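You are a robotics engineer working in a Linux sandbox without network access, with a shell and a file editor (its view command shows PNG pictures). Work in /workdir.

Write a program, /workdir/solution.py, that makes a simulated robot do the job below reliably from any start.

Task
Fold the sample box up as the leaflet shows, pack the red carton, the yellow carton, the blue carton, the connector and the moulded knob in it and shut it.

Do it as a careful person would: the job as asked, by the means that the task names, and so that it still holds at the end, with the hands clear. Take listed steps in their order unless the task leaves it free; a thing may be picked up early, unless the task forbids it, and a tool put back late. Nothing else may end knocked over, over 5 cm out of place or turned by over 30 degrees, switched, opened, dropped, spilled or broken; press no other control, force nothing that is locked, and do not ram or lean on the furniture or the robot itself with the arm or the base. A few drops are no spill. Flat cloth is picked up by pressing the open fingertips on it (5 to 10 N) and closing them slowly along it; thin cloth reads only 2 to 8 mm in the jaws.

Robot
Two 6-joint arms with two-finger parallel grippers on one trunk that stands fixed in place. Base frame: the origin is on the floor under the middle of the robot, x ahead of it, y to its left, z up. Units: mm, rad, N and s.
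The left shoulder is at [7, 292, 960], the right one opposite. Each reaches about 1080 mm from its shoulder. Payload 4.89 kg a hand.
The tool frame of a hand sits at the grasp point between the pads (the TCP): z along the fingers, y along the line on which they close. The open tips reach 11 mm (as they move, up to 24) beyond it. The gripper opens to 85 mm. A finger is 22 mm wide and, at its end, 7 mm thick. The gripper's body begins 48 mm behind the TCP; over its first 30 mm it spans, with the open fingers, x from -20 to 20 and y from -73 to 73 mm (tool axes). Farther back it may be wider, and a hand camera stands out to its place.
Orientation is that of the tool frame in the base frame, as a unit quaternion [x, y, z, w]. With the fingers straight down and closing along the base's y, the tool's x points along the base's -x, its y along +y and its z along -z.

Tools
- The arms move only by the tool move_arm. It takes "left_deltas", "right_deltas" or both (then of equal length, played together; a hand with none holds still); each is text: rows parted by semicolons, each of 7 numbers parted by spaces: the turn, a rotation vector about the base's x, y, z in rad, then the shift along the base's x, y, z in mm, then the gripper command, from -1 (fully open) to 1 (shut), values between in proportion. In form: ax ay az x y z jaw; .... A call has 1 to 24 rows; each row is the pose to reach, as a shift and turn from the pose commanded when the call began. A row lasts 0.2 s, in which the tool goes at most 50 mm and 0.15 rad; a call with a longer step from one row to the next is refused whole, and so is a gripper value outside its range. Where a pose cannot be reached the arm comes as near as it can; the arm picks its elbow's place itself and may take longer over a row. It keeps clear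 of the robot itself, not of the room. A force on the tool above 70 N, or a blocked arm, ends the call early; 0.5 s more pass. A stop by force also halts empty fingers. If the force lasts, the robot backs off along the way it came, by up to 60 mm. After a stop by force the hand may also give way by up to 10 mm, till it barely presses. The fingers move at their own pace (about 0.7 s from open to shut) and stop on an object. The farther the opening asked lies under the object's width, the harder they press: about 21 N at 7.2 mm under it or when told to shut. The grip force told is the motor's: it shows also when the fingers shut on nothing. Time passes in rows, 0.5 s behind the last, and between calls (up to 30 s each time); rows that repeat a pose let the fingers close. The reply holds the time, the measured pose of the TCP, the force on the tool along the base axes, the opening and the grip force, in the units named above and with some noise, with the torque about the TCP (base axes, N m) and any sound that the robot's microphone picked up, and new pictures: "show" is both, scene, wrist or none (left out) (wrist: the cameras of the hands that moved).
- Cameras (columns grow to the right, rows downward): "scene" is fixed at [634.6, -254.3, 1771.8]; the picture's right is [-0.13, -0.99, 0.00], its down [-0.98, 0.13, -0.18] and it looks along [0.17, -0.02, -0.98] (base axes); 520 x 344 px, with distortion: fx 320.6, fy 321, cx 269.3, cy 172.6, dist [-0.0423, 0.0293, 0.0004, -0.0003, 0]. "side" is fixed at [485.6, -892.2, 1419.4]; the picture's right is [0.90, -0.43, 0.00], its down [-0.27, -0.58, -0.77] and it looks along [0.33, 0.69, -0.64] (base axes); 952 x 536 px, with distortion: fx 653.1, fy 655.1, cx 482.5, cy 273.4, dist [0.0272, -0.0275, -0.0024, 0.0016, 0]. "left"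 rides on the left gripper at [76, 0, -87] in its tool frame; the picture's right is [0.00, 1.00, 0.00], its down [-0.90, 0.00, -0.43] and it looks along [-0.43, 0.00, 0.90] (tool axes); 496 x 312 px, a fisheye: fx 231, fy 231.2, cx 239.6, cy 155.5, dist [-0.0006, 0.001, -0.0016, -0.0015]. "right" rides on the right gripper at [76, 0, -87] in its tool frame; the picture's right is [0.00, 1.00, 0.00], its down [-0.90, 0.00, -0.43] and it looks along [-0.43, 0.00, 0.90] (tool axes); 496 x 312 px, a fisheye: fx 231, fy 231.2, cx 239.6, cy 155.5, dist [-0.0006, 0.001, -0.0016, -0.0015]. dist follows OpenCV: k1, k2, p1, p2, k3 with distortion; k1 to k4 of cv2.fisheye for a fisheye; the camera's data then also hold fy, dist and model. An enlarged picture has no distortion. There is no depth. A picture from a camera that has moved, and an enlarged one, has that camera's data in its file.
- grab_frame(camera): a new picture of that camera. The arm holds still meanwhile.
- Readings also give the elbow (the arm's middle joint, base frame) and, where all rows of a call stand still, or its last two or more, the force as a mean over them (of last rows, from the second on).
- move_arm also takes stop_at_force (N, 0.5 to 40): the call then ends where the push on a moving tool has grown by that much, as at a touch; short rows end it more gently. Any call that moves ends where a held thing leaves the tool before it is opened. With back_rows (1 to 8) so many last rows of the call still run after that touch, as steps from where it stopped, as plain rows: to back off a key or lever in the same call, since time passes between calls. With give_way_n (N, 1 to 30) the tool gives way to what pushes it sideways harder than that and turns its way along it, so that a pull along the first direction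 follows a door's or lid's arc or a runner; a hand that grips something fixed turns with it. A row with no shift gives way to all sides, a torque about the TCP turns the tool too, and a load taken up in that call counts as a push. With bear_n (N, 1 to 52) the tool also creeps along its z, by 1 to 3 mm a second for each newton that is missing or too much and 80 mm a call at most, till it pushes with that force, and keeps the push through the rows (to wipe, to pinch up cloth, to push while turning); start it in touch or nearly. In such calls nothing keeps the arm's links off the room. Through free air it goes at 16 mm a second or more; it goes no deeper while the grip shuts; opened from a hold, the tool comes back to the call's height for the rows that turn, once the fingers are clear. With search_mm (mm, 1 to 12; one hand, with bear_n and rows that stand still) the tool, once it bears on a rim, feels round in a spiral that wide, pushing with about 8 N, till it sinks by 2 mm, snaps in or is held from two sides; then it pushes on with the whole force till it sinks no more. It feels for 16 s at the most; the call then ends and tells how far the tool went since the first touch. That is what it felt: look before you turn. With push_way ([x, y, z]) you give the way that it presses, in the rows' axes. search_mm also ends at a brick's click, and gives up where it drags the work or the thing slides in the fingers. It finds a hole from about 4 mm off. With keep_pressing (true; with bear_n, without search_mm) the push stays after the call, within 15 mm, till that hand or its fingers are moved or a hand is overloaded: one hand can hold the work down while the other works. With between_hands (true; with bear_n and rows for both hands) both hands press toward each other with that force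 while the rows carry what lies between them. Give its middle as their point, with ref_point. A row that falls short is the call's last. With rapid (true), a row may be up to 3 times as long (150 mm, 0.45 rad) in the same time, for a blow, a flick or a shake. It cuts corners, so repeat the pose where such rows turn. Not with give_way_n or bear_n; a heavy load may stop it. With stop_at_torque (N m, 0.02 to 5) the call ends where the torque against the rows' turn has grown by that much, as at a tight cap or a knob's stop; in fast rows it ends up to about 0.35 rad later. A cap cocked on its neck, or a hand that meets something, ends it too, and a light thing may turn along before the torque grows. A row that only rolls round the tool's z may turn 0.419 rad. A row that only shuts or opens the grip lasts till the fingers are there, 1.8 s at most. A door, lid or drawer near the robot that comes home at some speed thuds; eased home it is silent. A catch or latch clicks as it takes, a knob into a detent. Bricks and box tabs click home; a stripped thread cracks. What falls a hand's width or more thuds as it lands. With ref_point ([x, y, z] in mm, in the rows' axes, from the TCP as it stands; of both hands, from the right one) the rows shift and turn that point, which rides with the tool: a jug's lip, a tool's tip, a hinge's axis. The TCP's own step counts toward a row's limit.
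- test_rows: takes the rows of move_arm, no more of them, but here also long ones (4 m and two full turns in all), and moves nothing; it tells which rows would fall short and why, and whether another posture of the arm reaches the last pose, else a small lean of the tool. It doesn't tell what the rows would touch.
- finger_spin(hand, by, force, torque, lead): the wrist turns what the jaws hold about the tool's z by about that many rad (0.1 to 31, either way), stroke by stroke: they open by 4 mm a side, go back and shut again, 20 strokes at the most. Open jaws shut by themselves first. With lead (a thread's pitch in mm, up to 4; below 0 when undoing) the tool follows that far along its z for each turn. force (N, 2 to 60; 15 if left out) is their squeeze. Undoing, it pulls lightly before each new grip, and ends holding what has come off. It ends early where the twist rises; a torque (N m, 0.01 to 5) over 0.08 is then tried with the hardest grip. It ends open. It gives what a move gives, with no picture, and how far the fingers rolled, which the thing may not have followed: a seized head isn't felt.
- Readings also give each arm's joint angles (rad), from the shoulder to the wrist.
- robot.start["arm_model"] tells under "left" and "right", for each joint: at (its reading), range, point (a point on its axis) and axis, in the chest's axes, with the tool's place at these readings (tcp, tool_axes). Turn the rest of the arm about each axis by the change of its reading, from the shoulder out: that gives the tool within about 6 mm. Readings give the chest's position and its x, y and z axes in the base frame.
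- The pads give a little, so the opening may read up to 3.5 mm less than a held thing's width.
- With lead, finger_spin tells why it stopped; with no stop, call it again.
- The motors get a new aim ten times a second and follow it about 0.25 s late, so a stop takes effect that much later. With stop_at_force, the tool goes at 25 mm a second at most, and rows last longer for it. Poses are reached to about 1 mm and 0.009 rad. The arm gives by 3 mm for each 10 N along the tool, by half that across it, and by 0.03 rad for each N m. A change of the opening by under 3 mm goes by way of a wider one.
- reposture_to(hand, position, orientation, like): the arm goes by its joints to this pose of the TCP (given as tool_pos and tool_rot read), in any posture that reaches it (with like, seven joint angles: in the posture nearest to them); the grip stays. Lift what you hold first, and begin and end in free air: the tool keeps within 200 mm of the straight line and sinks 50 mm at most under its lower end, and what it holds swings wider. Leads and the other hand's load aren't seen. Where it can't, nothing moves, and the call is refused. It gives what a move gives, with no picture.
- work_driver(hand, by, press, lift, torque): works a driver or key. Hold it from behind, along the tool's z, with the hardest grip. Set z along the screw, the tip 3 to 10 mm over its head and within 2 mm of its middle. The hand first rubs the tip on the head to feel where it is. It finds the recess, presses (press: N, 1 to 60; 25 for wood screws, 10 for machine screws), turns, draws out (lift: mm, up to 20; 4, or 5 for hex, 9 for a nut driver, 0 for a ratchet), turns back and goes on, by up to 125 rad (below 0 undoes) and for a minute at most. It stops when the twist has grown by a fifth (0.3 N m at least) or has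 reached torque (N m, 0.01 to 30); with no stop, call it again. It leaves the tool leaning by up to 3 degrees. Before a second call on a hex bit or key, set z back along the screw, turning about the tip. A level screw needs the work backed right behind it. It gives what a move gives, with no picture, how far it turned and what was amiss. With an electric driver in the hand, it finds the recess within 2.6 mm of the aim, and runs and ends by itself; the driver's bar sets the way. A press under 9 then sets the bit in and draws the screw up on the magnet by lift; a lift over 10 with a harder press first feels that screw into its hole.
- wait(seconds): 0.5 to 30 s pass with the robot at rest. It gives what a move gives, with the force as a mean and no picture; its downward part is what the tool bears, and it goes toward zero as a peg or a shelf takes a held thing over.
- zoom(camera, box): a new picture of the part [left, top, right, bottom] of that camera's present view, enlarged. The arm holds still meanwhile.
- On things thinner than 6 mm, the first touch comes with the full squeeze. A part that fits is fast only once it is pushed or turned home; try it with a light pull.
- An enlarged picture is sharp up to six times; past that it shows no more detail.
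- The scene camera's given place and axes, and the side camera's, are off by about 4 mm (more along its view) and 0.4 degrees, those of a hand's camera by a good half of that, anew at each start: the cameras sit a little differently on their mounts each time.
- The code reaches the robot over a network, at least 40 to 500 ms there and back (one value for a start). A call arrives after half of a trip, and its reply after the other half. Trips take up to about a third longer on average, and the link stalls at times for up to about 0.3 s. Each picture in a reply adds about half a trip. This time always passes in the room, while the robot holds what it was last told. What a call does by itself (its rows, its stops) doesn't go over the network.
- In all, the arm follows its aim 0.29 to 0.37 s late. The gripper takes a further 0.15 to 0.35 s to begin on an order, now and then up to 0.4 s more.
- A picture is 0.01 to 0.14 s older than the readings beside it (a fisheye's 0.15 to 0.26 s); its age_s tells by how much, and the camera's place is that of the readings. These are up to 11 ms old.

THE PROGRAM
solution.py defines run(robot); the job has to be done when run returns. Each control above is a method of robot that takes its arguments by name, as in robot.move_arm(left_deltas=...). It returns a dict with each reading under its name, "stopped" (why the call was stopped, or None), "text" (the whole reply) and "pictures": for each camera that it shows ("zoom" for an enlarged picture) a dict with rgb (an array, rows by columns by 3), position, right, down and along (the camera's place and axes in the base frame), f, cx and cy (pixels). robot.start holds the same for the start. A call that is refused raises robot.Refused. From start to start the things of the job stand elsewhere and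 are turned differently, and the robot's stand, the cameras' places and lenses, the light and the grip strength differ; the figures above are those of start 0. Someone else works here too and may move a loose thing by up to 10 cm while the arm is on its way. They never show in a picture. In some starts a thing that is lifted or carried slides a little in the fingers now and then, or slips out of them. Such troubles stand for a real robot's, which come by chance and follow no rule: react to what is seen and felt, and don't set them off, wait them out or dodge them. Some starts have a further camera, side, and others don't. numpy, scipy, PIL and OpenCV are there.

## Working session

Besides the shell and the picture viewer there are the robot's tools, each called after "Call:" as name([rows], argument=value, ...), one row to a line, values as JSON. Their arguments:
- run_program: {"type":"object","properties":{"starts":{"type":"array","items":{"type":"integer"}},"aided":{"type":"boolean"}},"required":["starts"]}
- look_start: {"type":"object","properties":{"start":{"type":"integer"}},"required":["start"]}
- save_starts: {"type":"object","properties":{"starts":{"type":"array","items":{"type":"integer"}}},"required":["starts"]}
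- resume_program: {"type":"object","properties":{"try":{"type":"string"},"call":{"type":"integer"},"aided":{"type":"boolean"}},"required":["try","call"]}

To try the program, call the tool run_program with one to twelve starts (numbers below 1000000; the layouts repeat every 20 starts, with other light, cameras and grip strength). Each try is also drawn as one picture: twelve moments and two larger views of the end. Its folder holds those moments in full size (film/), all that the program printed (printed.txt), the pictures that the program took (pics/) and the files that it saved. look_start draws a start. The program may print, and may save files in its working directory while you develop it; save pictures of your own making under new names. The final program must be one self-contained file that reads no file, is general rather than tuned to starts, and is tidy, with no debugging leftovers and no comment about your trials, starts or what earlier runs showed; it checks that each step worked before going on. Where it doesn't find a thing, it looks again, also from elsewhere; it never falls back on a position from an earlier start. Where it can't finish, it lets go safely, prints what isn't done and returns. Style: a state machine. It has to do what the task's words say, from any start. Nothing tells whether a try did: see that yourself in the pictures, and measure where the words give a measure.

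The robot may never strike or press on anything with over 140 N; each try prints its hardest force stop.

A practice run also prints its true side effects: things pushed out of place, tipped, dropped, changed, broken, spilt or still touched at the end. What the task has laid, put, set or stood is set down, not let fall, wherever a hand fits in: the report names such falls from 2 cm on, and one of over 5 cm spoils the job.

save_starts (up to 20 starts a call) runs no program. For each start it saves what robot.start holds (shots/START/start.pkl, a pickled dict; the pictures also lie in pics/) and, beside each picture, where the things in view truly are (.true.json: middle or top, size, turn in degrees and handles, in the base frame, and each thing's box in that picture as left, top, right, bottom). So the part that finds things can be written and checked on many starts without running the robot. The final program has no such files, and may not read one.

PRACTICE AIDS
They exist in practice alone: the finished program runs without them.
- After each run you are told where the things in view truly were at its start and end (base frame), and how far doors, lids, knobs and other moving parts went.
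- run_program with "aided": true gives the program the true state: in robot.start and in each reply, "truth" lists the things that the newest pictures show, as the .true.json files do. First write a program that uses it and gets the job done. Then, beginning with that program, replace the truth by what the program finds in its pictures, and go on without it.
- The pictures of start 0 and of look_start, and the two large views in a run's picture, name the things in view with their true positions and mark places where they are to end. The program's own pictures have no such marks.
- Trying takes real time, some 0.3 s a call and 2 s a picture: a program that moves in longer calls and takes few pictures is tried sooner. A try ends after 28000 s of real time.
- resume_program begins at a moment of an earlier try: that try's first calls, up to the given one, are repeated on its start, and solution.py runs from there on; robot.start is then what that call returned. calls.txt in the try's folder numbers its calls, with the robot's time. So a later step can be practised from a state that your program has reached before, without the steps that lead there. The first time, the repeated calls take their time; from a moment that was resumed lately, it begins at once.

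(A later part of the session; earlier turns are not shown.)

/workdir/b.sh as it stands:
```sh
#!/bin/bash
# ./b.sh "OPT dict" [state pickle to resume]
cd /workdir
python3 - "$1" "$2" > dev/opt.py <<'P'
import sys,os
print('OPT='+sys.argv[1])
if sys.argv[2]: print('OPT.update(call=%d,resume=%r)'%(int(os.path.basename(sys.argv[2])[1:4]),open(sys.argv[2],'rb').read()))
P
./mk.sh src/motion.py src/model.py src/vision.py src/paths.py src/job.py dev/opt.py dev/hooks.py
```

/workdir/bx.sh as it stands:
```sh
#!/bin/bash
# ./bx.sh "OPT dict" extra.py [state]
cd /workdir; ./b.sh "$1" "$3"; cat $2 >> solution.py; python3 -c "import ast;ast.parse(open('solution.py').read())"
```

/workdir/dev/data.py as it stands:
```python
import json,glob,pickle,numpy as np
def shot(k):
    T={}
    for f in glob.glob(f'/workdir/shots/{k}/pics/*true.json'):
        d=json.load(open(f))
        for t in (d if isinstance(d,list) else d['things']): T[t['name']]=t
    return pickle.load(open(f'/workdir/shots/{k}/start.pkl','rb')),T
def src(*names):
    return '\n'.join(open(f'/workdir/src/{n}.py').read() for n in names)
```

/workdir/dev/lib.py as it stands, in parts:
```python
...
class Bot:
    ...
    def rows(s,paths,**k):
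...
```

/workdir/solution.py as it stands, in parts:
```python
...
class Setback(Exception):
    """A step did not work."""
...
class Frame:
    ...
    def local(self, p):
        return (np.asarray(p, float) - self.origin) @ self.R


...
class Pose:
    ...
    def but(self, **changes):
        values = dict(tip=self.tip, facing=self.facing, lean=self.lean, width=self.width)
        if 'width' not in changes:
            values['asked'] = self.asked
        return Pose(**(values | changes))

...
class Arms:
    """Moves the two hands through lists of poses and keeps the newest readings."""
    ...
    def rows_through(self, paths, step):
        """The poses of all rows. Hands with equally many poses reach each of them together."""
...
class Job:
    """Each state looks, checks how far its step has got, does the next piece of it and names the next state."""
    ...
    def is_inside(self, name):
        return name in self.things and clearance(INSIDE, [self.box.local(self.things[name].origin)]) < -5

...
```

```bash
cd /workdir && cat src/model.py src/vision.py
```

```text
# ---------------------------------------------------------------- the box and the things to pack

CARD = 3.0


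def mirrored(half):
    return half + [(-u, v) for u, v in reversed(half)]


def blank_panels():
    """Each panel of the flat blank: its parent, a point of its crease, the way it runs from there, its outline."""
    panels = {
        'floor': (None, (0, 0), (0, 1), mirrored([(86.5, -64), (86.5, 64)])),
        'front': ('floor', (0, -64), (0, -1), mirrored([(88.3, -105), (88.3, -64)])),
        'top': ('front', (0, -105), (0, -1), mirrored([(84.5, -111.7), (84.5, -105)])),
        'inner': ('top', (0, -111.7), (0, -1), mirrored([(30.5, -149.6), (33, -152.5), (63, -152.5), (65.5, -149.6),
                                                         (81.7, -149.6), (84, -111.7)])),
        'back': ('floor', (0, 64), (0, 1), mirrored([(86.8, 64), (86.8, 105)])),
        'lid': ('back', (0, 105), (0, 1), mirrored([(83.3, 105), (83.3, 223)])),
        'tuck': ('lid', (0, 223), (0, 1), mirrored([(77.2, 223), (67.3, 256)]))}
    for s in (1, -1):
        flip = lambda outline: [(s * u, v) for u, v in outline[::s]]
        panels['side', s] = ('floor', (86.5 * s, 0), (s, 0), flip([(86.5, -61.5), (127.8, -61.5), (127.8, 61.5),
                                                                   (86.5, 61.5)]))
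        panels['ear', s, -1] = (('side', s), (0, -60.7), (0, -1), flip([(90.3, -113), (116, -113), (126.2, -92.7),
                                                                        (126.2, -60.7), (90.3, -60.7)]))
        panels['ear', s, 1] = (('side', s), (0, 60.7), (0, 1), flip([(90.3, 60.7), (126.2, 60.7), (126.2, 91),
                                                                     (116.5, 109.4), (90.3, 109.4)]))
        panels['wing', s] = ('lid', (81.8 * s, 0), (s, 0), flip([(81.8, 111.5), (89.5, 112.6), (95.5, 117), (103, 125),
                                                                 (109, 134.7), (115.2, 148.3), (115.2, 204),
                                                                 (81.8, 217)]))
    return panels


PANELS = blank_panels()
# The creases that stay as they are once the front wall's tabs are home.
LOCKED = {name: 89.0 for name in [('side', 1), ('side', -1), ('ear', 1, -1), ('ear', -1, -1), 'front', 'top', 'inner']}


class Box(Frame):
    """The sample box: the frame of its floor (v points to the lid) and the angle of each crease."""

    def __init__(self, origin, yaw, folds=None):
        super().__init__(origin, yaw)
        self.folds = {name: 0.0 for name in PANELS} | (folds or {})

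    @property
    def locked(self):
        return all(self.folds[name] == angle for name, angle in LOCKED.items())

    @property
    def lid_slope(self):
        """0 while the lid lies flat and open, 180 when it is shut."""
        return self.folds['back'] + self.folds['lid']

    @property
    def shut(self):
        return self.lid_slope > 171

    def at(self, frame):
        return Box(frame.origin, frame.yaw, self.folds)

    def folded(self, folds):
        return Box(self.origin, self.yaw, self.folds | folds)

    def placements(self):
        """For each panel, the turn and shift that take its flat mid-plane to where it is now."""
        placed = {None: (self.R, self.point(0, 0, CARD / 2))}
        for name, (parent, crease, run, _) in PANELS.items():
            (c, s), out, crease = planar(self.folds[name]), np.array([*run, 0.0]), np.array([*crease, 0.0])
            fold = np.eye(3) + (c - 1) * (np.outer(out, out) + np.outer(UP, UP)) \
                + s * (np.outer(UP, out) - np.outer(out, UP))
            R, t = placed[parent]
            placed[name] = (R @ fold, t + R @ (crease - fold @ crease))
        del placed[None]
        return placed

    def outlines(self, offset=0.0):
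        return {name: np.array([(u, v, offset) for u, v in PANELS[name][3]]) @ R.T + t
                for name, (R, t) in self.placements().items()}

    def corners(self):
        return np.concatenate(list(self.outlines().values()))


SIZES = {'red carton': (42, 30, 17), 'yellow carton': (42, 30, 17), 'blue carton': (42, 30, 17),
         'connector': (46, 18, 17), 'moulded knob': (32, 32, 16)}


class Thing(Frame):
    """One of the things to pack, as it lies: u runs along its longer level side."""

    def __init__(self, name, origin, yaw, size=None):
        super().__init__(origin, yaw)
        self.name, self.size, self.round = name, size or SIZES[name], 'knob' in name

    def at(self, frame):
        return Thing(self.name, frame.origin, frame.yaw, self.size)

    def corners(self):
        a, b, height = self.size
        ring = [planar(k * 22.5) * a / 2 for k in range(16)] if self.round else rectangle(a, b)
        return np.array([self.point(u, v, z) for z in (0, height) for u, v in ring])

    def footprint(self):
        return self.corners()[:16 if self.round else 4]

    def rim(self):
        top = self.footprint() + UP * self.size[2]
        return np.concatenate([top + (np.roll(top, 1, 0) - top) * k / 6 for k in range(6)])


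def rectangle(length, width):
    return [(-length / 2, -width / 2), (length / 2, -width / 2), (length / 2, width / 2), (-length / 2, width / 2)]

# ---------------------------------------------------------------- seeing

class View:
    """A picture with its camera. Colours are relative to the table's; mount corrects the camera's given pose."""

    def __init__(self, camera, picture, mount, table_points):
        self.camera, self.picture = camera, picture
        self.remount(mount)
        rgb = picture['rgb'].astype(np.float32) + 1
        self.size = np.array(rgb.shape[1::-1])
        self.colour = rgb / self.table_colour(rgb, table_points)
        self.brightness = self.colour.max(2)
        red, green, blue = self.colour.transpose(2, 0, 1)
        self.brown = red - blue
        self.card = np.clip(np.minimum(self.brown, 4 * (red - green) + 0.1) / (self.brightness + 0.1) / 0.25, 0, 1)
        self.evidence = (2 * self.card - 1) * (self.brightness > 0.25)

    def remount(self, mount):
        given = np.array([self.picture[k] for k in ('right', 'down', 'along')], float)
        self.position = self.picture['position'] + mount[:3] @ given
        self.axes = Rotation.from_rotvec(np.radians(mount[3:])).as_matrix() @ given

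    def table_colour(self, rgb, table_points):
        pixels = self.pixels(table_points)
        pixels = pixels[self.shows(pixels)].astype(int)
        colours = rgb[pixels[:, 1], pixels[:, 0]] if len(pixels) > 30 else rgb[::4, ::4].reshape(-1, 3)
        colours = colours[colours[:, 1] > 0.7 * np.percentile(colours[:, 1], 90)]
        warmth = np.log(colours[:, 0] / colours[:, 2])
        return np.median(colours[warmth < np.percentile(warmth, 15) + 0.15], 0)

    def pixels(self, points):
        x, y, z = np.moveaxis((np.asarray(points, float) - self.position) @ self.axes.T, -1, 0)
        lens, k = self.picture, self.picture.get('dist', np.zeros(5))
        if lens.get('model') == 'fisheye':
            r = np.hypot(x, y) + 1e-9
            angle = np.minimum(np.arctan2(r, z), 1.5)
            scale = angle * np.polyval([*k[3::-1], 1], angle ** 2) / r
            a, b = x * scale, y * scale
        else:
            a, b = np.clip(x / np.maximum(z, 1), -2, 2), np.clip(y / np.maximum(z, 1), -2, 2)
            r2 = a * a + b * b
            scale = np.polyval([k[4], k[1], k[0], 1], r2)
            a, b = (a * scale + 2 * k[2] * a * b + k[3] * (r2 + 2 * a * a),
                    b * scale + 2 * k[3] * a * b + k[2] * (r2 + 2 * b * b))
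        return np.stack([lens['f'] * a + lens['cx'], lens.get('fy', lens['f']) * b + lens['cy']], -1)

    def shows(self, pixels, margin=2):
        return ((pixels >= margin) & (pixels <= self.size - 1 - margin)).all(-1)

    def onto_table(self, points, height):
        """Where the lines of sight through these points meet the table top."""
        rays = points - self.position
        return self.position + rays * ((height - self.position[2]) / rays[..., 2:])

    def silhouette(self, box):
        mask = np.zeros(self.size[::-1], np.uint8)
        for offset in (-CARD / 2, CARD / 2):
            for outline in box.outlines(offset).values():
                ends = np.roll(outline, -1, 0)
                points = (outline[:, None] + (ends - outline)[:, None] * np.arange(6)[:, None] / 6).reshape(-1, 3)
                cv2.fillPoly(mask, [np.round(self.pixels(points) * 16).astype(np.int32)], 1, shift=4)
        return mask.astype(np.float32)

    def response(self, name):
        """How much each pixel looks like the named thing, from 0 to 1."""
        red, green, blue = self.colour.transpose(2, 0, 1)
        if 'knob' in name:
            around = cv2.morphologyEx(self.brightness, cv2.MORPH_CLOSE, np.ones((65, 65), np.uint8))
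            grey = np.clip(2 - 8 * (self.brightness - self.colour.min(2)) / (self.brightness + 0.25), 0, 1)
            dark = np.clip((0.85 - self.brightness / around) / 0.4, 0, 1) * grey
            # The fingers are dark too, but belong to far larger patches.
            patches = ndimage.label((dark > 0.75) | (self.brightness < 0.2))[0]
            large = (np.bincount(patches.ravel()) > 4000)[patches] & (patches > 0)
            return dark * ~ndimage.binary_dilation(large, iterations=4)
        amount = {'red carton': np.minimum(red - green, red + blue - 2 * green),
                  'yellow carton': 1.5 * np.minimum(green - blue - 1.8 * (red - green), red - blue),
                  'blue carton': np.minimum(blue - green, red + blue - 2 * green),
                  'connector': green - np.maximum(red, blue)}[name]
        return np.clip(amount / (self.brightness + 0.15) / 0.25, 0, 1)


def sample(image, pixels):
    values = ndimage.map_coordinates(image, [pixels[..., 1].ravel(), pixels[..., 0].ravel()], order=1)
    return values.reshape(pixels.shape[:-1])


def grid(frame, us, vs, z=0.0):
    """Points of a frame; rows go with v, columns with u."""
    u, v = np.meshgrid(us, vs)
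    return frame.origin + np.stack([u, v, np.full(u.shape, z)], -1) @ frame.R.T


def search_box(view, box, span, trust=0.0):
    """The pose near the given one at which the box's silhouette best matches the card in the view;
    trust is what half a turn from the given pose costs."""
    cell, half = 5.0, 60
    steps = np.arange(-half - int(span / cell), half + int(span / cell) + 1) * cell
    seen = sample(view.card, view.pixels(grid(Frame(box.origin, 0), steps, steps))).astype(np.float32)
    best = (-1.0, box)
    for yaw in np.arange(0, 360, 4.0):
        mask = np.zeros((2 * half + 1,) * 2, np.uint8)
        for outline in Box(box.origin, yaw, box.folds).outlines().values():
            cells = (view.onto_table(outline, box.origin[2]) - box.origin)[:, :2] / cell + half
            cv2.fillPoly(mask, [np.round(cells).astype(np.int32)], 1)
        band = cv2.dilate(mask, np.ones((9, 9), np.uint8)) - mask
        template = (mask / mask.sum() - band / band.sum()).astype(np.float32)
        _, score, _, (column, row) = cv2.minMaxLoc(cv2.matchTemplate(seen, template, cv2.TM_CCORR))
        score -= trust * abs(wrap(yaw - box.yaw)) / 180
        if score > best[0]:
            best = (score, Box(box.origin + [steps[column + half], steps[row + half], 0], yaw, box.folds))
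    return best


def rim_points():
    """Points along the panels' outlines: their panel, their flat place and the outward direction there."""
    owners, places, outward = [], [], []
    for index, (_, _, _, outline) in enumerate(PANELS.values()):
        outline = np.array(outline, float)
        sense = np.sign(cv2.contourArea(outline.astype(np.float32), True))
        for a, b in zip(outline, np.roll(outline, -1, 0)):
            count = int(np.linalg.norm(b - a) / 6)
            for k in range(count):
                owners.append(index)
                places.append([*(a + (b - a) * (k + 1) / (count + 1)), 0])
                outward.append(unit([b[1] - a[1], a[0] - b[0], 0]) * sense)
    return np.array(owners), np.array(places), np.array(outward)


RIM_OWNERS, RIM_PLACES, RIM_OUTWARD = rim_points()
# The part of the card's cut edge that a picture shows as card.
CUT_SHARE = 0.3
# How far each camera may sit from its given place (along its own axes) and be turned about them.
MOUNT_SPREAD = {'left': (2, 2, 3, 0.25, 0.25, 0.25), 'right': (2, 2, 3, 0.25, 0.25, 0.25),
                'scene': (4, 4, 6, 0.4, 0.4, 0.4)}


def placed_rim(box, chosen, places):
    turns, shifts = (np.array(x)[RIM_OWNERS[chosen]] for x in zip(*box.placements().values()))
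    return np.einsum('nij,nj->ni', turns, places) + shifts


class EdgeMatch:
    """The points of the box's rim that a view should show against the background, and where it does show them."""

    def __init__(self, view, box, reach):
        self.view, every = view, np.arange(len(RIM_OWNERS))
        at = lambda shift: view.pixels(placed_rim(box, every, RIM_PLACES + shift))
        middle = at(0)
        along = at(np.cross(UP, RIM_OUTWARD)) - middle
        normal = along[:, ::-1] * [1, -1] / np.linalg.norm(along, axis=1, keepdims=True)
        mask = view.silhouette(box)
        thickness = np.abs(((at(UP * CARD) - middle) * normal).sum(1))
        beyond = lambda sign: sum(sample(mask, middle + sign * normal * (thickness[:, None] / 2 + d)) for d in (2, 4))
        normal *= np.where(beyond(1) > beyond(-1), -1, 1)[:, None]
        free = (beyond(1) < 0.3) & (beyond(-1) > 1.7) & view.shows(middle, reach + 3)

        # The card's face ends at its nearer rim; its cut edge, where seen, is darker and counts in part.
        world = placed_rim(box, every, RIM_PLACES)
        near = np.sign(((placed_rim(box, every, RIM_PLACES + UP) - world) * (view.position - world)).sum(1))
        cut_seen = ((at(UP * near[:, None]) - middle) * normal).sum(1) < 0
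        places = RIM_PLACES + UP * (near * CARD * np.where(cut_seen, 0.5 - CUT_SHARE, 0.5))[:, None]
        expected = view.pixels(placed_rim(box, every, places))

        offsets = np.arange(-reach - 3, reach + 3.01, 0.5)
        line = expected[:, None] + normal[:, None] * offsets[:, None]
        drop = -ndimage.gaussian_filter1d(sample(view.brown, line), 1.6, axis=1, order=1, mode='nearest')
        card, light = sample(view.card, line), sample(view.brightness, line)
        plausible = (card[:, :-12] > 0.5) & (card[:, 12:] < 0.4) & (light[:, 12:] > 0.25)
        peak = np.argmax(drop[:, 6:-6] * plausible / (1 + (offsets[6:-6] / reach) ** 2), 1)
        before, top, after = (drop[every, peak + k] for k in (5, 6, 7))
        found = free & plausible[every, peak] & (top > 0.012) & (top >= before) & (top >= after)
        shift = offsets[peak + 6] + 0.25 * (before - after) / np.minimum(before - 2 * top + after, -1e-9)

        hidden = ((sample(view.brightness, expected + 3 * normal) < 0.25)
                  | (sample(view.brightness, expected - 3 * normal) < 0.4))
        self.expected = np.flatnonzero(free & ~hidden | found)
        self.chosen, self.places, self.normal = every[found], places[found], normal[found]
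        self.seen = (expected + normal * shift[:, None])[found]
        self.spread = np.hypot(0.35, 0.25 * thickness * cut_seen)[found]

    def errors(self, box):
        """The distance of each edge found from the model's, in units of its uncertainty."""
        pixels = self.view.pixels(placed_rim(box, self.chosen, self.places))
        return ((pixels - self.seen) * self.normal).sum(1) / self.spread


def fit_box(views, box, loose=None, mounts=None, height=0.01, reaches=(14, 7, 4, 3)):
    """Fits the box's pose and its loose creases (name: uncertainty) to the edges in the views, and with mounts also
    the cameras' poses. Returns the box and the share of its rim that is where it should be."""
    loose, cameras, start = loose or {}, sorted({v.camera for v in views}) if mounts else [], box
    spreads = np.array([50, 50, 30, height, *loose.values(),
                        *np.ravel([MOUNT_SPREAD[c] for c in cameras])])

    def apply(values):
        x, y, yaw, z, *rest = values * spreads
        for camera, mount in zip(cameras, np.reshape(rest[len(loose):], (-1, 6))):
            mounts[camera] = mount
            for view in views:
                if view.camera == camera:
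                    view.remount(mount)
        return Box(start.origin + [x, y, z], start.yaw + yaw,
                   start.folds | {name: start.folds[name] + change for name, change in zip(loose, rest)})

    def errors(values, matches):
        trial = apply(values)
        return np.concatenate([m.errors(trial) for m in matches])

    values = np.zeros(len(spreads))
    for reach in reaches:
        matches = [EdgeMatch(view, apply(values), reach) for view in views]
        for scale in (2.0 * reach, reach, 0.5 * reach):
            now = errors(values, matches)
            slopes = np.array([errors(values + step, matches) - now for step in np.eye(len(values)) * 1e-4]).T / 1e-4
            weights = 0.25 / (1 + (now / scale) ** 2) ** 2
            values = values - np.linalg.solve(slopes.T * weights @ slopes + np.eye(len(values)),
                                              slopes.T @ (weights * now) + values)
    agreeing = (np.abs(errors(values, matches)) < 3).sum()
    return apply(values), agreeing / max(40, sum(len(m.expected) for m in matches))


def edge_strength(view, frame, us, vs):
    """For each v, how much darker it gets across the line along u, going toward smaller v."""
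    pixels = view.pixels(grid(frame, us, vs))
    light = ndimage.gaussian_filter1d(np.log(sample(view.colour[..., 1], pixels) + 0.1), 1, axis=0, order=1)
    clear = (ndimage.minimum_filter1d(view.shows(pixels), 9, axis=0)
             & (ndimage.maximum_filter1d(sample(view.card, pixels), 7, axis=0) < 0.5))
    return (np.clip(light, -0.04, 0.04) * clear).sum(1) / np.maximum(clear.sum(1), len(us) / 2) / 0.04


def find_edge(views, frame, turns, us, vs):
    """The table edge that runs most nearly along the frame's u, as a frame on it whose v points onto the table."""
    strength = np.array([sum(edge_strength(view, Frame(frame.origin, frame.yaw + t), us, vs) for view in views)
                         for t in turns]) / len(views)
    row, column = np.unravel_index(np.argmax(strength), strength.shape)
    weights = np.clip(strength - 0.8 * strength.max(), 0, None)
    weights *= (lambda labels: labels == labels[row, column])(ndimage.label(weights > 0)[0])
    turned = Frame(frame.origin, frame.yaw + weights.sum(1) @ turns / weights.sum())
    return strength.max(), Frame(turned.point(0, weights.sum(0) @ vs / weights.sum()), turned.yaw)


def find_side(view, edge, sign):
    """How far the table reaches along its front edge, to the right (sign 1) or left (sign -1)."""
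    distances = np.arange(-650, -140, 3.0)
    strength = edge_strength(view, Frame(edge.point(0, 200), edge.yaw + 90 * sign), np.arange(-180, 181, 6.0),
                             distances)
    strong = np.flatnonzero(strength > max(0.45, 0.6 * strength.max()))
    return -sign * distances[strong[-1] if len(strong) else 0]


def outline_score(view, response, thing, offsets):
    """How well the thing's outline, shifted by each offset, lies on the edge of the response."""
    hull = cv2.convexHull(view.pixels(thing.corners()).astype(np.float32))[:, 0]
    sides = np.roll(hull, -1, 0) - hull
    lengths = np.linalg.norm(sides, axis=1)
    run = (np.arange(40) + 0.5) / 40 * lengths.sum()
    side = np.searchsorted(np.cumsum(lengths), run)
    points = hull[side] + sides[side] * (1 - (np.cumsum(lengths)[side] - run) / lengths[side])[:, None]
    normals = sides[side][:, ::-1] * [1, -1] / lengths[side, None]
    middle = thing.point(0, 0, thing.size[2] / 2)
    points = points + (view.pixels(middle + offsets) - view.pixels(middle))[:, None]
    gap = max(1.0, lengths.sum() / 130)
    return np.clip(sample(response, points - gap * normals) - sample(response, points + gap * normals), 0, 1).mean(1)


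def fit_thing(view, guess, span):
    """The best pose of a thing near the guess, lying on any of its faces, and how well it fits."""
    response, (a, b, c) = view.response(guess.name), SIZES[guess.name]
    best = (-1.0, guess)
    for size, trust in [((a, b, c), 1.0)] + ([] if b < c + 2 or guess.round else [((a, c, b), 0.9), ((b, c, a), 0.9)]):
        thing, step, turns = Thing(guess.name, guess.origin, guess.yaw, size), span / 6, np.arange(-90, 90, 15.0)
        for count in (6, 3, 3):
            offsets = grid(Frame((0, 0, 0), 0), *[np.arange(-count, count + 1) * step] * 2).reshape(-1, 3)
            turns = turns[:1] * 0 if guess.round else turns
            scores = np.array([outline_score(view, response, thing.at(Frame(thing.origin, thing.yaw + t)), offsets)
                               for t in turns])
            row, column = np.unravel_index(np.argmax(scores), scores.shape)
            thing = thing.at(Frame(thing.origin + offsets[column], thing.yaw + turns[row]))
            step, turns = step / 2.5, np.arange(-3, 4) * (turns[-1] - turns[0]) / max(len(turns) - 1, 1) / 3
        best = max(best, (scores.max() * trust, thing), key=lambda x: x[0])
    return best


def search_thing(view, name, places):
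    """The best match for the named thing among a grid of places on the table."""
    pixels = view.pixels(places + UP * 10)
    seen = sample(view.response(name), pixels)
    if 'carton' in name:
        # A label covers all but the rim of a carton's top.
        seen = ndimage.grey_closing(seen, 7)
    blobs = ndimage.gaussian_filter(seen, 3.5) - ndimage.gaussian_filter(seen, 7)
    peaks = np.argwhere((blobs == ndimage.maximum_filter(blobs, 11)) & (blobs > 0.01))
    peaks = sorted(peaks, key=lambda p: -blobs[p[0], p[1]])[:4]
    return max([fit_thing(view, Thing(name, places[row, column], 0), 15) for row, column in peaks],
               key=lambda x: x[0], default=(0.0, None))


def cover(views, box):
    """The pixels of card within the box's silhouettes, less those of anything else that is not dark."""
    return sum(float((view.silhouette(box) * view.evidence).sum()) for view in views)


def nudged(box, step):
    """The box, shifted by about this much in each direction and turned either way."""
    turned = [box.yaw + sign * step / 2.5 for sign in (1, -1)]
    return ([box.at(Frame(box.origin + step * level(box.yaw + way), box.yaw)) for way in range(0, 360, 45)]
            + [box.at(Frame(box.point(0, 40) - 40 * level(yaw + 90), yaw)) for yaw in turned])


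def slide_box(views, box):
    """Slides the box to where its silhouettes cover the most card."""
    for step in (24, 12, 6):
        for _ in range(8):
            best = max([box] + nudged(box, step), key=lambda trial: cover(views, trial))
            if best is box:
                break
            box = best
    return box


def has_moved(views, box):
    return any(all(cover([view], trial) > cover([view], box) for view in views) for trial in nudged(box, 12))


def fold_seen(views, box, name):
    """The angle of a crease at which the box's silhouettes cover the most card."""
    return max([box.folds[name], *np.arange(0, 121, 10.0)],
               key=lambda angle: cover(views, box.folded({name: angle})) - 1.5 * abs(angle - box.folds[name]))


def lid_seen(views, box):
    """The box as it covers the most card, if its lid may stand anywhere and it may have been pushed along."""
    trials = [box.at(Frame(box.point(0, shift), box.yaw)).folded({'back': back, 'lid': lid, 'tuck': 55})
              for shift in range(-48, 13, 12) for back in range(15, 91, 15) for lid in range(0, 91, 15)]
    return slide_box(views, max(trials, key=lambda trial: cover(views, trial)))


def read_box(views, box, unsure):
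    """The box as the views show it, given its likely pose and the creases whose angles are in doubt,
    and the share of its rim that is where it should be."""
    def refined(box, unsure):
        box = fit_box(views, box, reaches=(14, 7))[0]
        for name in unsure * (2 if 'lid' in unsure else 1):
            box = box.folded({name: fold_seen(views, box, name)})
        loose = {name: 8 if name in unsure else 2 for name, angle in box.folds.items()
                 if angle > 2 and not (box.locked and name in LOCKED)}
        return fit_box(views, box, loose, reaches=(7, 4, 3))

    found = refined(box, unsure)
    if found[1] < 0.45:
        found = max(found, refined(slide_box(views, box), unsure), key=lambda fit: fit[1])
    if 'lid' in unsure or found[1] < 0.58 and box.folds['back'] > 10:
        found = max(found, refined(lid_seen(views, box), ['back', 'lid', 'tuck']), key=lambda fit: cover(views, fit[0]))
    return found
```

```bash
cd /workdir && cat dev/hooks.py dev/x3.py dev/brief.py dev/endmont.py dev/layouts.py; ls runs | tail -30
```

```text
# ---- development only
import pickle,time,traceback
np.set_printoptions(precision=1,suppress=True,linewidth=220)
LOG=open('log.txt','w')
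def log(*a):
    print(*a,file=LOG); LOG.flush()
TRUTH={}; COUNT=[0]; JOB=[None]; SHOT=[0]
OPT=globals().get('OPT',{})
def note(r):
    for t in r.get('truth') or []: TRUTH[t['name']]=dict(t,call=COUNT[0])
SHORT={('side',-1):('left side','Ls'),('side',1):('right side','Rs'),('ear',-1,-1):('left front ear','LF'),('ear',1,-1):('right front ear','RF'),('ear',-1,1):('left back ear','LB'),('ear',1,1):('right back ear','RB'),'front':('front wall','fw'),'top':('wall top','wt'),'inner':('inner wall','iw'),'back':('back wall','bw'),'lid':('lid','lid'),'tuck':('lid flap','tk'),('wing',-1):('left lid wing','Lw'),('wing',1):('right lid wing','Rw')}
def true_box():
    t=TRUTH.get('sample box')
    if not t: return None
    f={k:TRUTH['sample box '+n]['now'] for k,(n,_) in SHORT.items() if 'sample box '+n in TRUTH}
    B=Box([*t['centre'][:2],740],t['yaw'],f)
    if 'sample box lid' in TRUTH:
        q=B.local(TRUTH['sample box lid']['pivot']); B.folds['back']=np.degrees(np.arctan2(q[2]-1.5,q[1]-64))*(TRUTH['sample box lid']['call']>=t['call'])
    return B
def angles(B): return ' '.join('%s%.0f'%(v[1],B.folds[k]) for k,v in SHORT.items() if abs(B.folds[k])>2)
_call=Arms.call
def _logged(s,name,**k):
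    r=_call(s,name,**k); COUNT[0]+=1; note(r)
    if 't' in r:
        hs=[h for h in HANDS if h+'_deltas' in k] or HANDS
        extra=[l for l in r['text'].split('\n') if not l.startswith(('t:','left_','right_','chest','left joints','right joints','stopped in','truth'))]
        B=true_box()
        log(COUNT[0],name[:4],'t',r['t'],*[f"{h[0]} p{s.pose(h,min(85,s.width(h))).tip} F{np.array(s.reading[h+'_wrist_force'])} w{s.width(h)} q6 {np.degrees(s.reading[h+'_joint angles'][6]):.0f}" for h in hs],(r['stopped'] or '')[:150],*[e[:200] for e in extra],'|',angles(B) if B else '')
    return r
Arms.call=_logged
def dump(kind,views,**more):
    SHOT[0]+=1
    pickle.dump(dict(kind=kind,call=COUNT[0],pictures=[(v.camera,v.picture) for v in views],truth=dict(TRUTH),job=state_of(JOB[0]),**more),open('v%03d_%s.pkl'%(SHOT[0],kind),'wb'))
def plain(x):
    if isinstance(x,(Frame,Pose)): return ('@',type(x).__name__,{k:plain(v) for k,v in vars(x).items()})
    if type(x) is dict: return {k:plain(v) for k,v in x.items()}
    return x
def unplain(x):
    if isinstance(x,tuple) and len(x)==3 and isinstance(x[0],str) and x[0]=='@':
        o=object.__new__(globals()[x[1]]); o.__dict__.update({k:unplain(v) for k,v in x[2].items()}); return o
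    if type(x) is dict: return {k:unplain(v) for k,v in x.items()}
    return x
def state_of(j): return {k:plain(v) for k,v in vars(j).items() if k not in('arms','scene')}
def box_error(B):
    T=true_box()
    return 'err %s %.1f z%.1f | seen %s | true %s'%(T.local(B.origin)[:2],wrap(B.yaw-T.yaw),B.origin[2],angles(B),angles(T)) if T else 'at %s %.1f | seen %s'%(B.origin,B.yaw,angles(B))
_read_box=read_box
def read_box(views,box,unsure):
    dump('look',views); t0=time.process_time()
    B,q=_read_box(views,box,unsure); T=true_box()
    log('##',COUNT[0],'look v%d q%.2f'%(SHOT[0],q),box_error(B),'cpu%.1f'%(time.process_time()-t0))
    if OPT.get('help') and T:
        if apart(T.origin,B.origin)>3 or abs(wrap(T.yaw-B.yaw))>1.5: B=B.at(Frame([*T.origin[:2],B.origin[2]],T.yaw)); log('## HELP pose')
        bad={k:T.folds[k] for k in SHORT if abs(T.folds[k]-B.folds[k])>20 and not(B.locked and k in LOCKED) and abs(T.folds[k])<170 and TRUTH.get('sample box '+SHORT[k][0] if k!='back' else 'sample box lid',{}).get('call',-9)>=COUNT[0]-1}
        if bad: B=B.folded(bad); log('## HELP folds',bad)
        q=1
    return B,q
_has_moved=has_moved
def has_moved(views,box):
    dump('guard',views); T=true_box(); g=max(min(cover([v],t)-cover([v],box) for v in views) for t in nudged(box,12))
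    r=_has_moved(views,box)
    log('##',COUNT[0],'guard v%d gain %.0f'%(SHOT[0],g),'MOVED' if r else 'ok','true shift',box.local(T.origin)[:2] if T else '')
    return r
_find_edge=find_edge
def find_edge(*a):
    q,E=_find_edge(*a); log('## edge q%.2f'%q,E.origin[:2],'%.1f'%E.yaw); return q,E
_fit_box=fit_box
def fit_box(views,box,loose=None,mounts=None,**k):
    if mounts: dump('calib',views)
    B,q=_fit_box(views,box,loose,mounts,**k)
    if mounts:
        log('## calib q%.2f'%q,box_error(B),{c:np.round(m,2).tolist() for c,m in mounts.items()})
        if OPT.get('help'): q=1
    return B,q
def thing_error(t):
    T=TRUTH.get(t.name)
    return '%s %s size %s '%(t.name,t.origin,t.size)+('err %s %.0f tilt %s'%((t.origin-T['centre'])[:2],0 if t.round else wrap(t.yaw-T['yaw'],180),T['tilt']) if T else '')
_search_thing=search_thing; _fit_thing=fit_thing; DEPTH=[0]
def helped(q,t,name):
    T=TRUTH.get(name)
    if OPT.get('help') and T and (t is None or q<0.3 or apart(t.origin,T['centre'])>5 or t.size!=SIZES[name] or (not t.round and abs(wrap(t.yaw-T['yaw'],180))>10)):
        log('## HELP thing'); return 1,Thing(name,[*T['centre'][:2],T['foot_top_z'][0]],T['yaw'])
    return q,t
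def search_thing(view,name,places):
    dump('search',[view],name=name,places=places[::max(1,len(places)-1),::max(1,places.shape[1]-1)]); DEPTH[0]+=1
    q,t=_search_thing(view,name,places); DEPTH[0]-=1
    log('##',COUNT[0],'search v%d %s q%.2f'%(SHOT[0],view.camera,q),thing_error(t) if t else name+' none')
    return helped(q,t,name)
def fit_thing(view,guess,span):
    q,t=_fit_thing(view,guess,span)
    if DEPTH[0]: return q,t
    dump('fit',[view],guess=plain(guess)); log('##',COUNT[0],'fit v%d q%.2f'%(SHOT[0],q),thing_error(t))
    return helped(q,t,guess.name)
class Halt(Exception): pass
def wrap_state(name):
    f=getattr(Job,name)
    def g(s):
        if name==OPT.get('until'): raise Halt()
        JOB[0]=s; pickle.dump((name,state_of(s),{h:vars(p) for h,p in s.arms.aim.items()}),open('s%03d_%s.pkl'%(COUNT[0],name),'wb'))
        log('## ---- call',COUNT[0],'t%.0f'%s.arms.reading['t'],name,*(['edge',s.edge.origin,'%.1f'%s.edge.yaw,s.ends] if name in('calibrate','make_room') else []))
        try:
            if OPT.get('scene') and name!=OPT.get('was') and name not in('find','calibrate','make_room'):
                v=s.overview(); dump('scene',[v]); q,B=search_box(v,s.box,200); log('## scene q%.2f'%q,box_error(B)[:30])
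            OPT['was']=name
            return f(s)
        except Exception as e:
            log('## SETBACK',repr(e)[:300],[x.lineno for x in traceback.extract_tb(e.__traceback__)])
            if not isinstance(e,(Setback,s.arms.robot.Refused)): log(traceback.format_exc())
            OPT['setbacks']=OPT.get('setbacks',9)-1
            if OPT['setbacks']<0: raise Halt()
            raise
    setattr(Job,name,g)
for _n in STEPS: wrap_state(_n)
_run=run
def run(robot):
    note(robot.start)
    if 'resume' in OPT:
        name,st,aims=pickle.loads(OPT['resume']); COUNT[0]=OPT['call']
        robot.start.setdefault('arm_model',{h:{'point':[(60,y,0)]} for h,y in(('left',420),('right',-420))})
        def init(s,robot):
            s.arms=Arms(robot); s.doubted=None; s.pinches=0; s.tries=Counter(); s.__dict__.update(unplain(st)); s.box=s.box.folded(LOCKED if st.get('locked') else {}); s.last_look=None
            for h in HANDS: s.arms.aim[h].width=aims[h]['width']; s.arms.aim[h].asked=aims[h]['asked']; s.arms.settle(h)
        Job.__init__=init; Job.find=lambda s:name
    try: _run(robot)
    except Halt: pass
    log('## end call',COUNT[0],'t%.0f'%JOB[0].arms.reading['t'])

DONE=set()
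def group(): 
    if 'g' not in OPT: OPT['g']=int(JOB[0].first_poses['right'].tip[0]//3)%2; log('## group',OPT['g'])
    return OPT['g']
def once(key):
    if key in DONE: return False
    DONE.add(key); log('## INJECT',key); return True
_mv=Arms.move
def _move(s,paths,step=44.0,*a,**k):
    st=OPT.get('was'); h=next(iter(paths))
    if len(paths)==1 and len(paths[h])>9 and st in('sides','ears','front_wall','lid_flaps','back_wall') and not k and not a and group()==1 and once('cut '+st):
        _mv(s,{h:paths[h][:int(len(paths[h])*0.7)]},step); raise Setback('injected')
    return _mv(s,paths,step,*a,**k)
Arms.move=_move
_look=Job.look
def look(s):
    b=_look(s); st=OPT.get('was')
    if st in('sides','ears','front_wall','turn_round','back_wall','shut') and group()==0 and once('shift '+st):
        a=np.random.default_rng(COUNT[0]).uniform(0,360); s.place_box(b.at(Frame(b.origin+75*level(a),b.yaw+(a%30-15)))); s.last_look=s.arms.calls
    return s.box
Job.look=look
_cradle=lid_cradle
def lid_cradle(box,s,lid,tuck,*a):
    if group()==0 and 'bad tuck' not in DONE: tuck=min(tuck,70)
    return _cradle(box,s,lid,tuck,*a)
_pl=Job.press_lid
def press_lid(s,hand,box):
    if group()==0: once('bad tuck')
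    elif once('no press'):
        s.expect({'back': 88, 'lid': 92, 'tuck': 86}); off=s.arms.aim[hand].shifted(UP*25)
        return s.arms.move({hand:[off,off.shifted(box.way(160*s.side(hand),0,100))]})
    _pl(s,hand,box)
Job.press_lid=press_lid
import sys,re
out=[]; last=None; qs=[]; errs=[]
def flush():
    global qs,errs
for l in open(sys.argv[1]):
    l=re.sub(r' +',' ',l.strip())
    m=re.match(r'## ---- call (\d+) t(\d+) (\w+)',l)
    if m: out.append(('\n' if m[3]!=last else ' ')+('%s@%s'%(m[3],m[1]) if m[3]!=last else '@'+m[1])); last=m[3]; continue
    m=re.match(r'## \d+ look v(\d+) q([\d.]+) (?:err \[ ?(\S+) (\S+) ?\] (\S+))?',l)
    if m:
        e=max(abs(float(m[3])),abs(float(m[4])),abs(float(m[5]))) if m[3] else 0
        out.append(' L%s'%m[2][1:]+('' if e<2.5 and float(m[2])>0.42 else '(v%s %s %s %s)'%(m[1],m[3],m[4],m[5]))); continue
    m=re.match(r'## \d+ guard v(\d+) gain (\S+) (\w+) true shift(.*)',l)
    if m:
        if m[3]!='ok' or float(m[2])>0: out.append(' G(v%s %s %s%s)'%(m[1],m[2],m[3],m[4]))
        continue
    m=re.match(r'## \d+ (search|fit) v(\d+) (?:(\w+) )?q([\d.]+) (\w+)(.*)',l)
    if m:
        e=re.search(r'err \[ ?(\S+) (\S+) ?\] (\S+)',m[6]); bad=e and (max(abs(float(e[1])),abs(float(e[2])))>3 or abs(float(e[3]))>6)
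        if last!='calibrate' and (bad or float(m[4])<0.35): out.append(' %s(v%s %s %s q%s %s)'%(m[1],m[2],m[3] or '',m[5],m[4],e[0] if e else ''))
        continue
    if l.startswith('## calib'): out.append(' '+l[9:].split(' z7')[0]); continue
    if l.startswith('##'):
        if not(last=='calibrate' and 'HELP thing' in l): out.append(' {'+l[3:160]+'}')
        continue
    m=re.search(r'(heard: [^|]*|stopped in row[^;|]*|(left|right) hand out of reach[^|]*|the \w+ \w+ leant[^|]*)',l)
    if m and 'as much as was asked' not in m[0]: out.append(' <%s %s>'%(l.split()[0],m[0][:130].strip()))
    elif not re.match(r'\d+ ',l): out.append('\n'+l)
    if re.match(r'\d+ ',l): tail=l.split('|')[-1]
print(''.join(out).strip(),'\n  ',tail)
import sys,glob,os,re
from PIL import Image,ImageDraw
import numpy as np
runs=sorted(glob.glob('runs/%s_start*'%sys.argv[1]))
W,H=200,150
out=Image.new('RGB',(4*2*W,((len(runs)+3)//4)*2*H+0))
out=Image.new('RGB',(6*300,((len(runs)+2)//3)*230))
for i,r in enumerate(runs):
    for j,h in enumerate(('left','right')):
        f=sorted(glob.glob(r+'/pics/*_%s.png'%h))[-1]
        im=Image.open(f).convert('RGB'); a=np.array(im).astype(float)
        m=(a[...,0]-a[...,2]>0.22*a[...,0]+8)
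        from scipy import ndimage
        lab,n=ndimage.label(ndimage.binary_opening(m,iterations=2))
        best=max(range(1,n+1),key=lambda k:(lab==k).sum()-30*np.hypot(*(np.array(ndimage.center_of_mass(lab==k))-[130,248])))
        cy,cx=ndimage.center_of_mass(lab==best)
        c=im.crop((int(cx-100),int(cy-77),int(cx+100),int(cy+77))).resize((300,230),Image.LANCZOS)
        ImageDraw.Draw(c).text((4,4),r.split('start')[1]+' '+h,fill=(255,0,0))
        out.paste(c,(((i%3)*2+j)*300,(i//3)*230))
out.save('/tmp/end_%s.png'%sys.argv[1])
import sys; sys.path.insert(0,'/workdir/dev')
from data import *
exec(src('motion','model','vision'))
from PIL import Image, ImageDraw
W=Image.new('RGB',(5*400,4*330),'white')
for k in range(20):
    s,T=shot(k); b=T['sample box']; p=s['pictures']['scene']
    B=Box([*b['centre'][:2],740],b['yaw'])
    mid=p['position']+p['along']*(740-p['position'][2])/p['along'][2]
    v=View('scene',p,np.zeros(6),grid(Frame(mid,0),*[np.arange(-300,301,15.)]*2).reshape(-1,3))
    st,E=find_edge([v],Frame(B.origin,heading(B.origin)-90),np.arange(-50,51,1.5),np.arange(-300,301,8.),np.arange(-330,-40,3.))
    l,r=find_side(v,E,-1),find_side(v,E,1)
    im=Image.new('RGB',(400,330),'white'); d=ImageDraw.Draw(im)
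    c=E.point((l+r)/2,0) if k!=5 else E.point(r-354,0)
    F=Frame(c,E.yaw)
    P=lambda q:(200+F.local([q[0],q[1],0])[0]*0.45,300-F.local([q[0],q[1],0])[1]*0.45)
    d.polygon([P(F.point(*x)) for x in ((-354,0),(354,0),(354,600),(-354,600))],outline='black')
    for o in B.outlines().values(): d.polygon([P(q) for q in o],fill=(200,160,110),outline='brown')
    for n,col in zip(SIZES,('red','gold','blue','green','black')):
        t=T[n]; th=Thing(n,[*t['centre'][:2],740],t['yaw']); d.polygon([P(q) for q in th.footprint()],fill=col)
    for y in (-300,-200,-100,0):
        if k!=2:
            x=P([c[0],y]); d.line([x,(x[0],x[1]+8)],fill='black'); d.text((x[0]-10,x[1]+10),str(y),fill='black')
    d.text((45,35),'%d edge %.0f,%.0f yaw %.0f'%(k,c[0],c[1],E.yaw),fill='black')
    W.paste(im,(k%5*400,k//5*330))
    print(k,b['centre'],b['yaw'],'chest',np.round(s['chest position']),'side' in s['pictures'],[ (n,T[n]['centre'][:2]) for n in T if not n.startswith('sample') and n not in SIZES][:8])
W.save('pics/layouts.png')
055_start307
055_start309
055_start310
055_start311
055_start317
056_start400
056_start402
056_start403
056_start408
056_start409
056_start412
056_start413
056_start414
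056_start415
056_start416
056_start418
056_start419
057_start501
057_start504
057_start505
057_start506
057_start507
057_start510
057_start511
057_start517
057_start522
057_start532
057_start533
057_start539
058_start511
```

```bash
cd /workdir && cat > dev/x5.py <<'P'

DONE=set()
def seed(): return int(JOB[0].first_poses['right'].tip[0]*10+JOB[0].first_poses['left'].tip[2]*7)
def once(key):
    if key in DONE: return False
    DONE.add(key); return True
NOW=[None]
_put=Job.put
def put(s,hand,name,*a):
    NOW[0]=name if OPT.get('was')=='pack' and not s.is_inside(name) else None
    try: return _put(s,hand,name,*a)
    finally: NOW[0]=None
Job.put=put
_mv=Arms.move
def _move(s,paths,step=44.0,*a,**k):
    if NOW[0] and k.get('carrying') and step==44.0 and once(NOW[0]):
        h=next(iter(paths)); rows=s.rows_through(paths,step)[h]; B=JOB[0].box
        near=[i for i,r in enumerate(rows) if abs(B.local(r.tip)[0])<135 and abs(B.local(r.tip)[1])<112] or [len(rows)-2]
        i=int(np.random.default_rng(seed()+len(DONE)).choice(near[:max(1,len(near)-1)]))
        log('## INJECT drop',NOW[0],'row',i,'of',len(rows),B.local(rows[i].tip))
        out=rows[:i]+[r.but(width=r.width+12) for r in rows[i:i+2]]
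        try: _mv(s,{h:out+[out[-1]]},47,carrying=True)
        except Setback as e: log('## INJECT ended',e)
        _mv(s,{h:[s.aim[h].but(width=rows[0].width,asked=0)]*4})
        T=TRUTH.get(NOW[0])
        raise Setback('injected drop')
    return _mv(s,paths,step,*a,**k)
Arms.move=_move
_drag=Job.drag
def drag(s,frames):
    if once('drag') and seed()%2==0:
        st=s.arms.stretch; n=2+seed()//2%2; B=s.box
        limit=(0,0,-20,-110)[n]
        log('## INJECT drag fallback',limit)
        def stretch(hand,poses):
            if hand==s.far and len(poses)==len(frames) and B.local(poses[0].tip)[1]>limit: return 9999
            return st(hand,poses)
        s.arms.stretch=stretch
        try: return _drag(s,frames)
        finally: del s.arms.stretch
    return _drag(s,frames)
Job.drag=drag
P
./bx.sh "dict(setbacks=14)" dev/x5.py; sed -n 1,60p dev/mock.py
```

```text
"""Offline kinematic mock: runs the job's plans with perfect sight and real arm kinematics."""
import sys,pickle,json,os,numpy as np
sys.path.insert(0,'/workdir/dev')
SRC=os.environ.get('SRC','src')
exec(''.join(open(f'/workdir/{SRC}/{n}.py').read() for n in('motion','model','vision','paths','job')))
CENTRE={0:(590,-250),1:(590,-200),3:(590,-200),4:(590,-300),5:(590,-200),6:(590,-200),7:(590,-200),8:(590,-200),9:(640,-250),10:(640,-250),11:(590,-200),12:(590,-250),13:(590,-200),14:(590,-200),15:(590,-200),16:(590,-200),17:(590,-200),18:(590,-200),19:(590,-250),2:(590,-200)}
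def truth(k):
    T={}
    for c in('scene','left','right','side'):
        f=f'/workdir/shots/{k}/pics/000_{c}.true.json'
        if os.path.exists(f):
            d=json.load(open(f)); d=d if isinstance(d,list) else d.get('things',d.get('truth'))
            for t in d: T.setdefault(t['name'],t)
    return T
def table_frame(x,y,yaw): return Frame([*(turn(UP,yaw)@[x,y,0])[:2],740],yaw-90)
def rod(a,t):
    K=np.array([[0,-a[2],a[1]],[a[2],0,-a[0]],[-a[1],a[0],0]]); return np.eye(3)+np.sin(t)*K+(1-np.cos(t))*K@K
IDX=[0,1,3,4,5,6]
class Arm:
    def __init__(s,m):
        s.at=np.array(m['at'])[IDX]; s.rng=np.array(m['range'])[IDX]; s.P=np.array(m['point'])[IDX]+[0,0,960]; s.A=np.array(m['axis'])[IDX]
        s.A/=np.linalg.norm(s.A,axis=1,keepdims=True); s.tcp=np.array(m['tcp'])+[0,0,960]; s.R0=np.array(m['tool_axes']).T; s.q=s.at.copy()
    def fk(s,q):
        R=np.eye(3); t=np.zeros(3); P=[]; A=[]
        for p,a,d in zip(s.P,s.A,q-s.at):
            P.append(R@p+t); A.append(R@a); r=rod(a,d); t=R@(p-r@p)+t; R=R@r
        return R@s.tcp+t,R@s.R0,np.array(P),np.array(A)
    def ik(s,p,R):
        good=s.q.copy()
        W=p-242*R[:,2]-s.P[0]; far=np.linalg.norm(W)
        for i in range(25):
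            x,Q,P,A=s.fk(s.q); E=R@Q.T; w=0.5*np.array([E[2,1]-E[1,2],E[0,2]-E[2,0],E[1,0]-E[0,1]])
            e=np.r_[p-x,300*w]
            if np.linalg.norm(e)<0.3: break
            J=np.r_[np.cross(A,x-P).T,300*A.T]
            d=np.linalg.solve(J.T@J+25*np.eye(6),J.T@e); d*=min(1,0.3/np.abs(d).max())
            s.q=np.clip(s.q+d,s.rng[:,0],s.rng[:,1]); s.q[2]=max(s.q[2],0.06)
        s.now=(x,Q,P,A); err=np.linalg.norm(e)
        if err>3:
            s.q=good; s.now=s.fk(good)
            if far>900: return max(3.1,far-925)
        return err
    def balls(s):
        x,Q,P,A=s.now; out=[]
        off=A[1]*np.sign(A[1]@(P[1]-P[0]))
        for a,b,r,n in((P[1],P[2]+off*131,54,6),(P[2],P[3],42,8),(P[3],P[4],45,3),(P[4],P[5],45,3),(P[5],x-105*Q[:,2],42,3)):
            out+=[(*(a+(b-a)*k/(n-1)),r) for k in range(n)]
        out+=[(*(x+Q@v),r) for v,r in(((82,0,-102),22),((-42,0,-105),20),((0,50,-65),22),((0,-50,-65),22),((0,0,-65),25),((0,0,-20),20))]
        return np.array(out)
class Mock:
    Refused=type('Refused',(Exception,),{})
    def __init__(s,k,edge):
        s.start=pickle.load(open(f'/workdir/shots/{k}/start.pkl','rb')); s.arm={h:Arm(s.start['arm_model'][h]) for h in HANDS}
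        s.cmd={h:s.arm[h].fk(s.arm[h].q)[:2] for h in HANDS}; s.edge=edge; s.worst={}; s.state='find'
        for h in HANDS: s.arm[h].ik(*s.cmd[h]); s.start[h+'_tool_pos']=s.cmd[h][0]
    def note(s,key,v):
        if key not in s.worst or v<s.worst[key][0]: s.worst[key]=(v,s.state)
    def move_arm(s,**k):
        rows={h:[np.array(r.split(),float) for r in k[h+'_deltas'].split(';')] for h in HANDS if h+'_deltas' in k}
        n=len(next(iter(rows.values()))); base=dict(s.cmd); last=None
```

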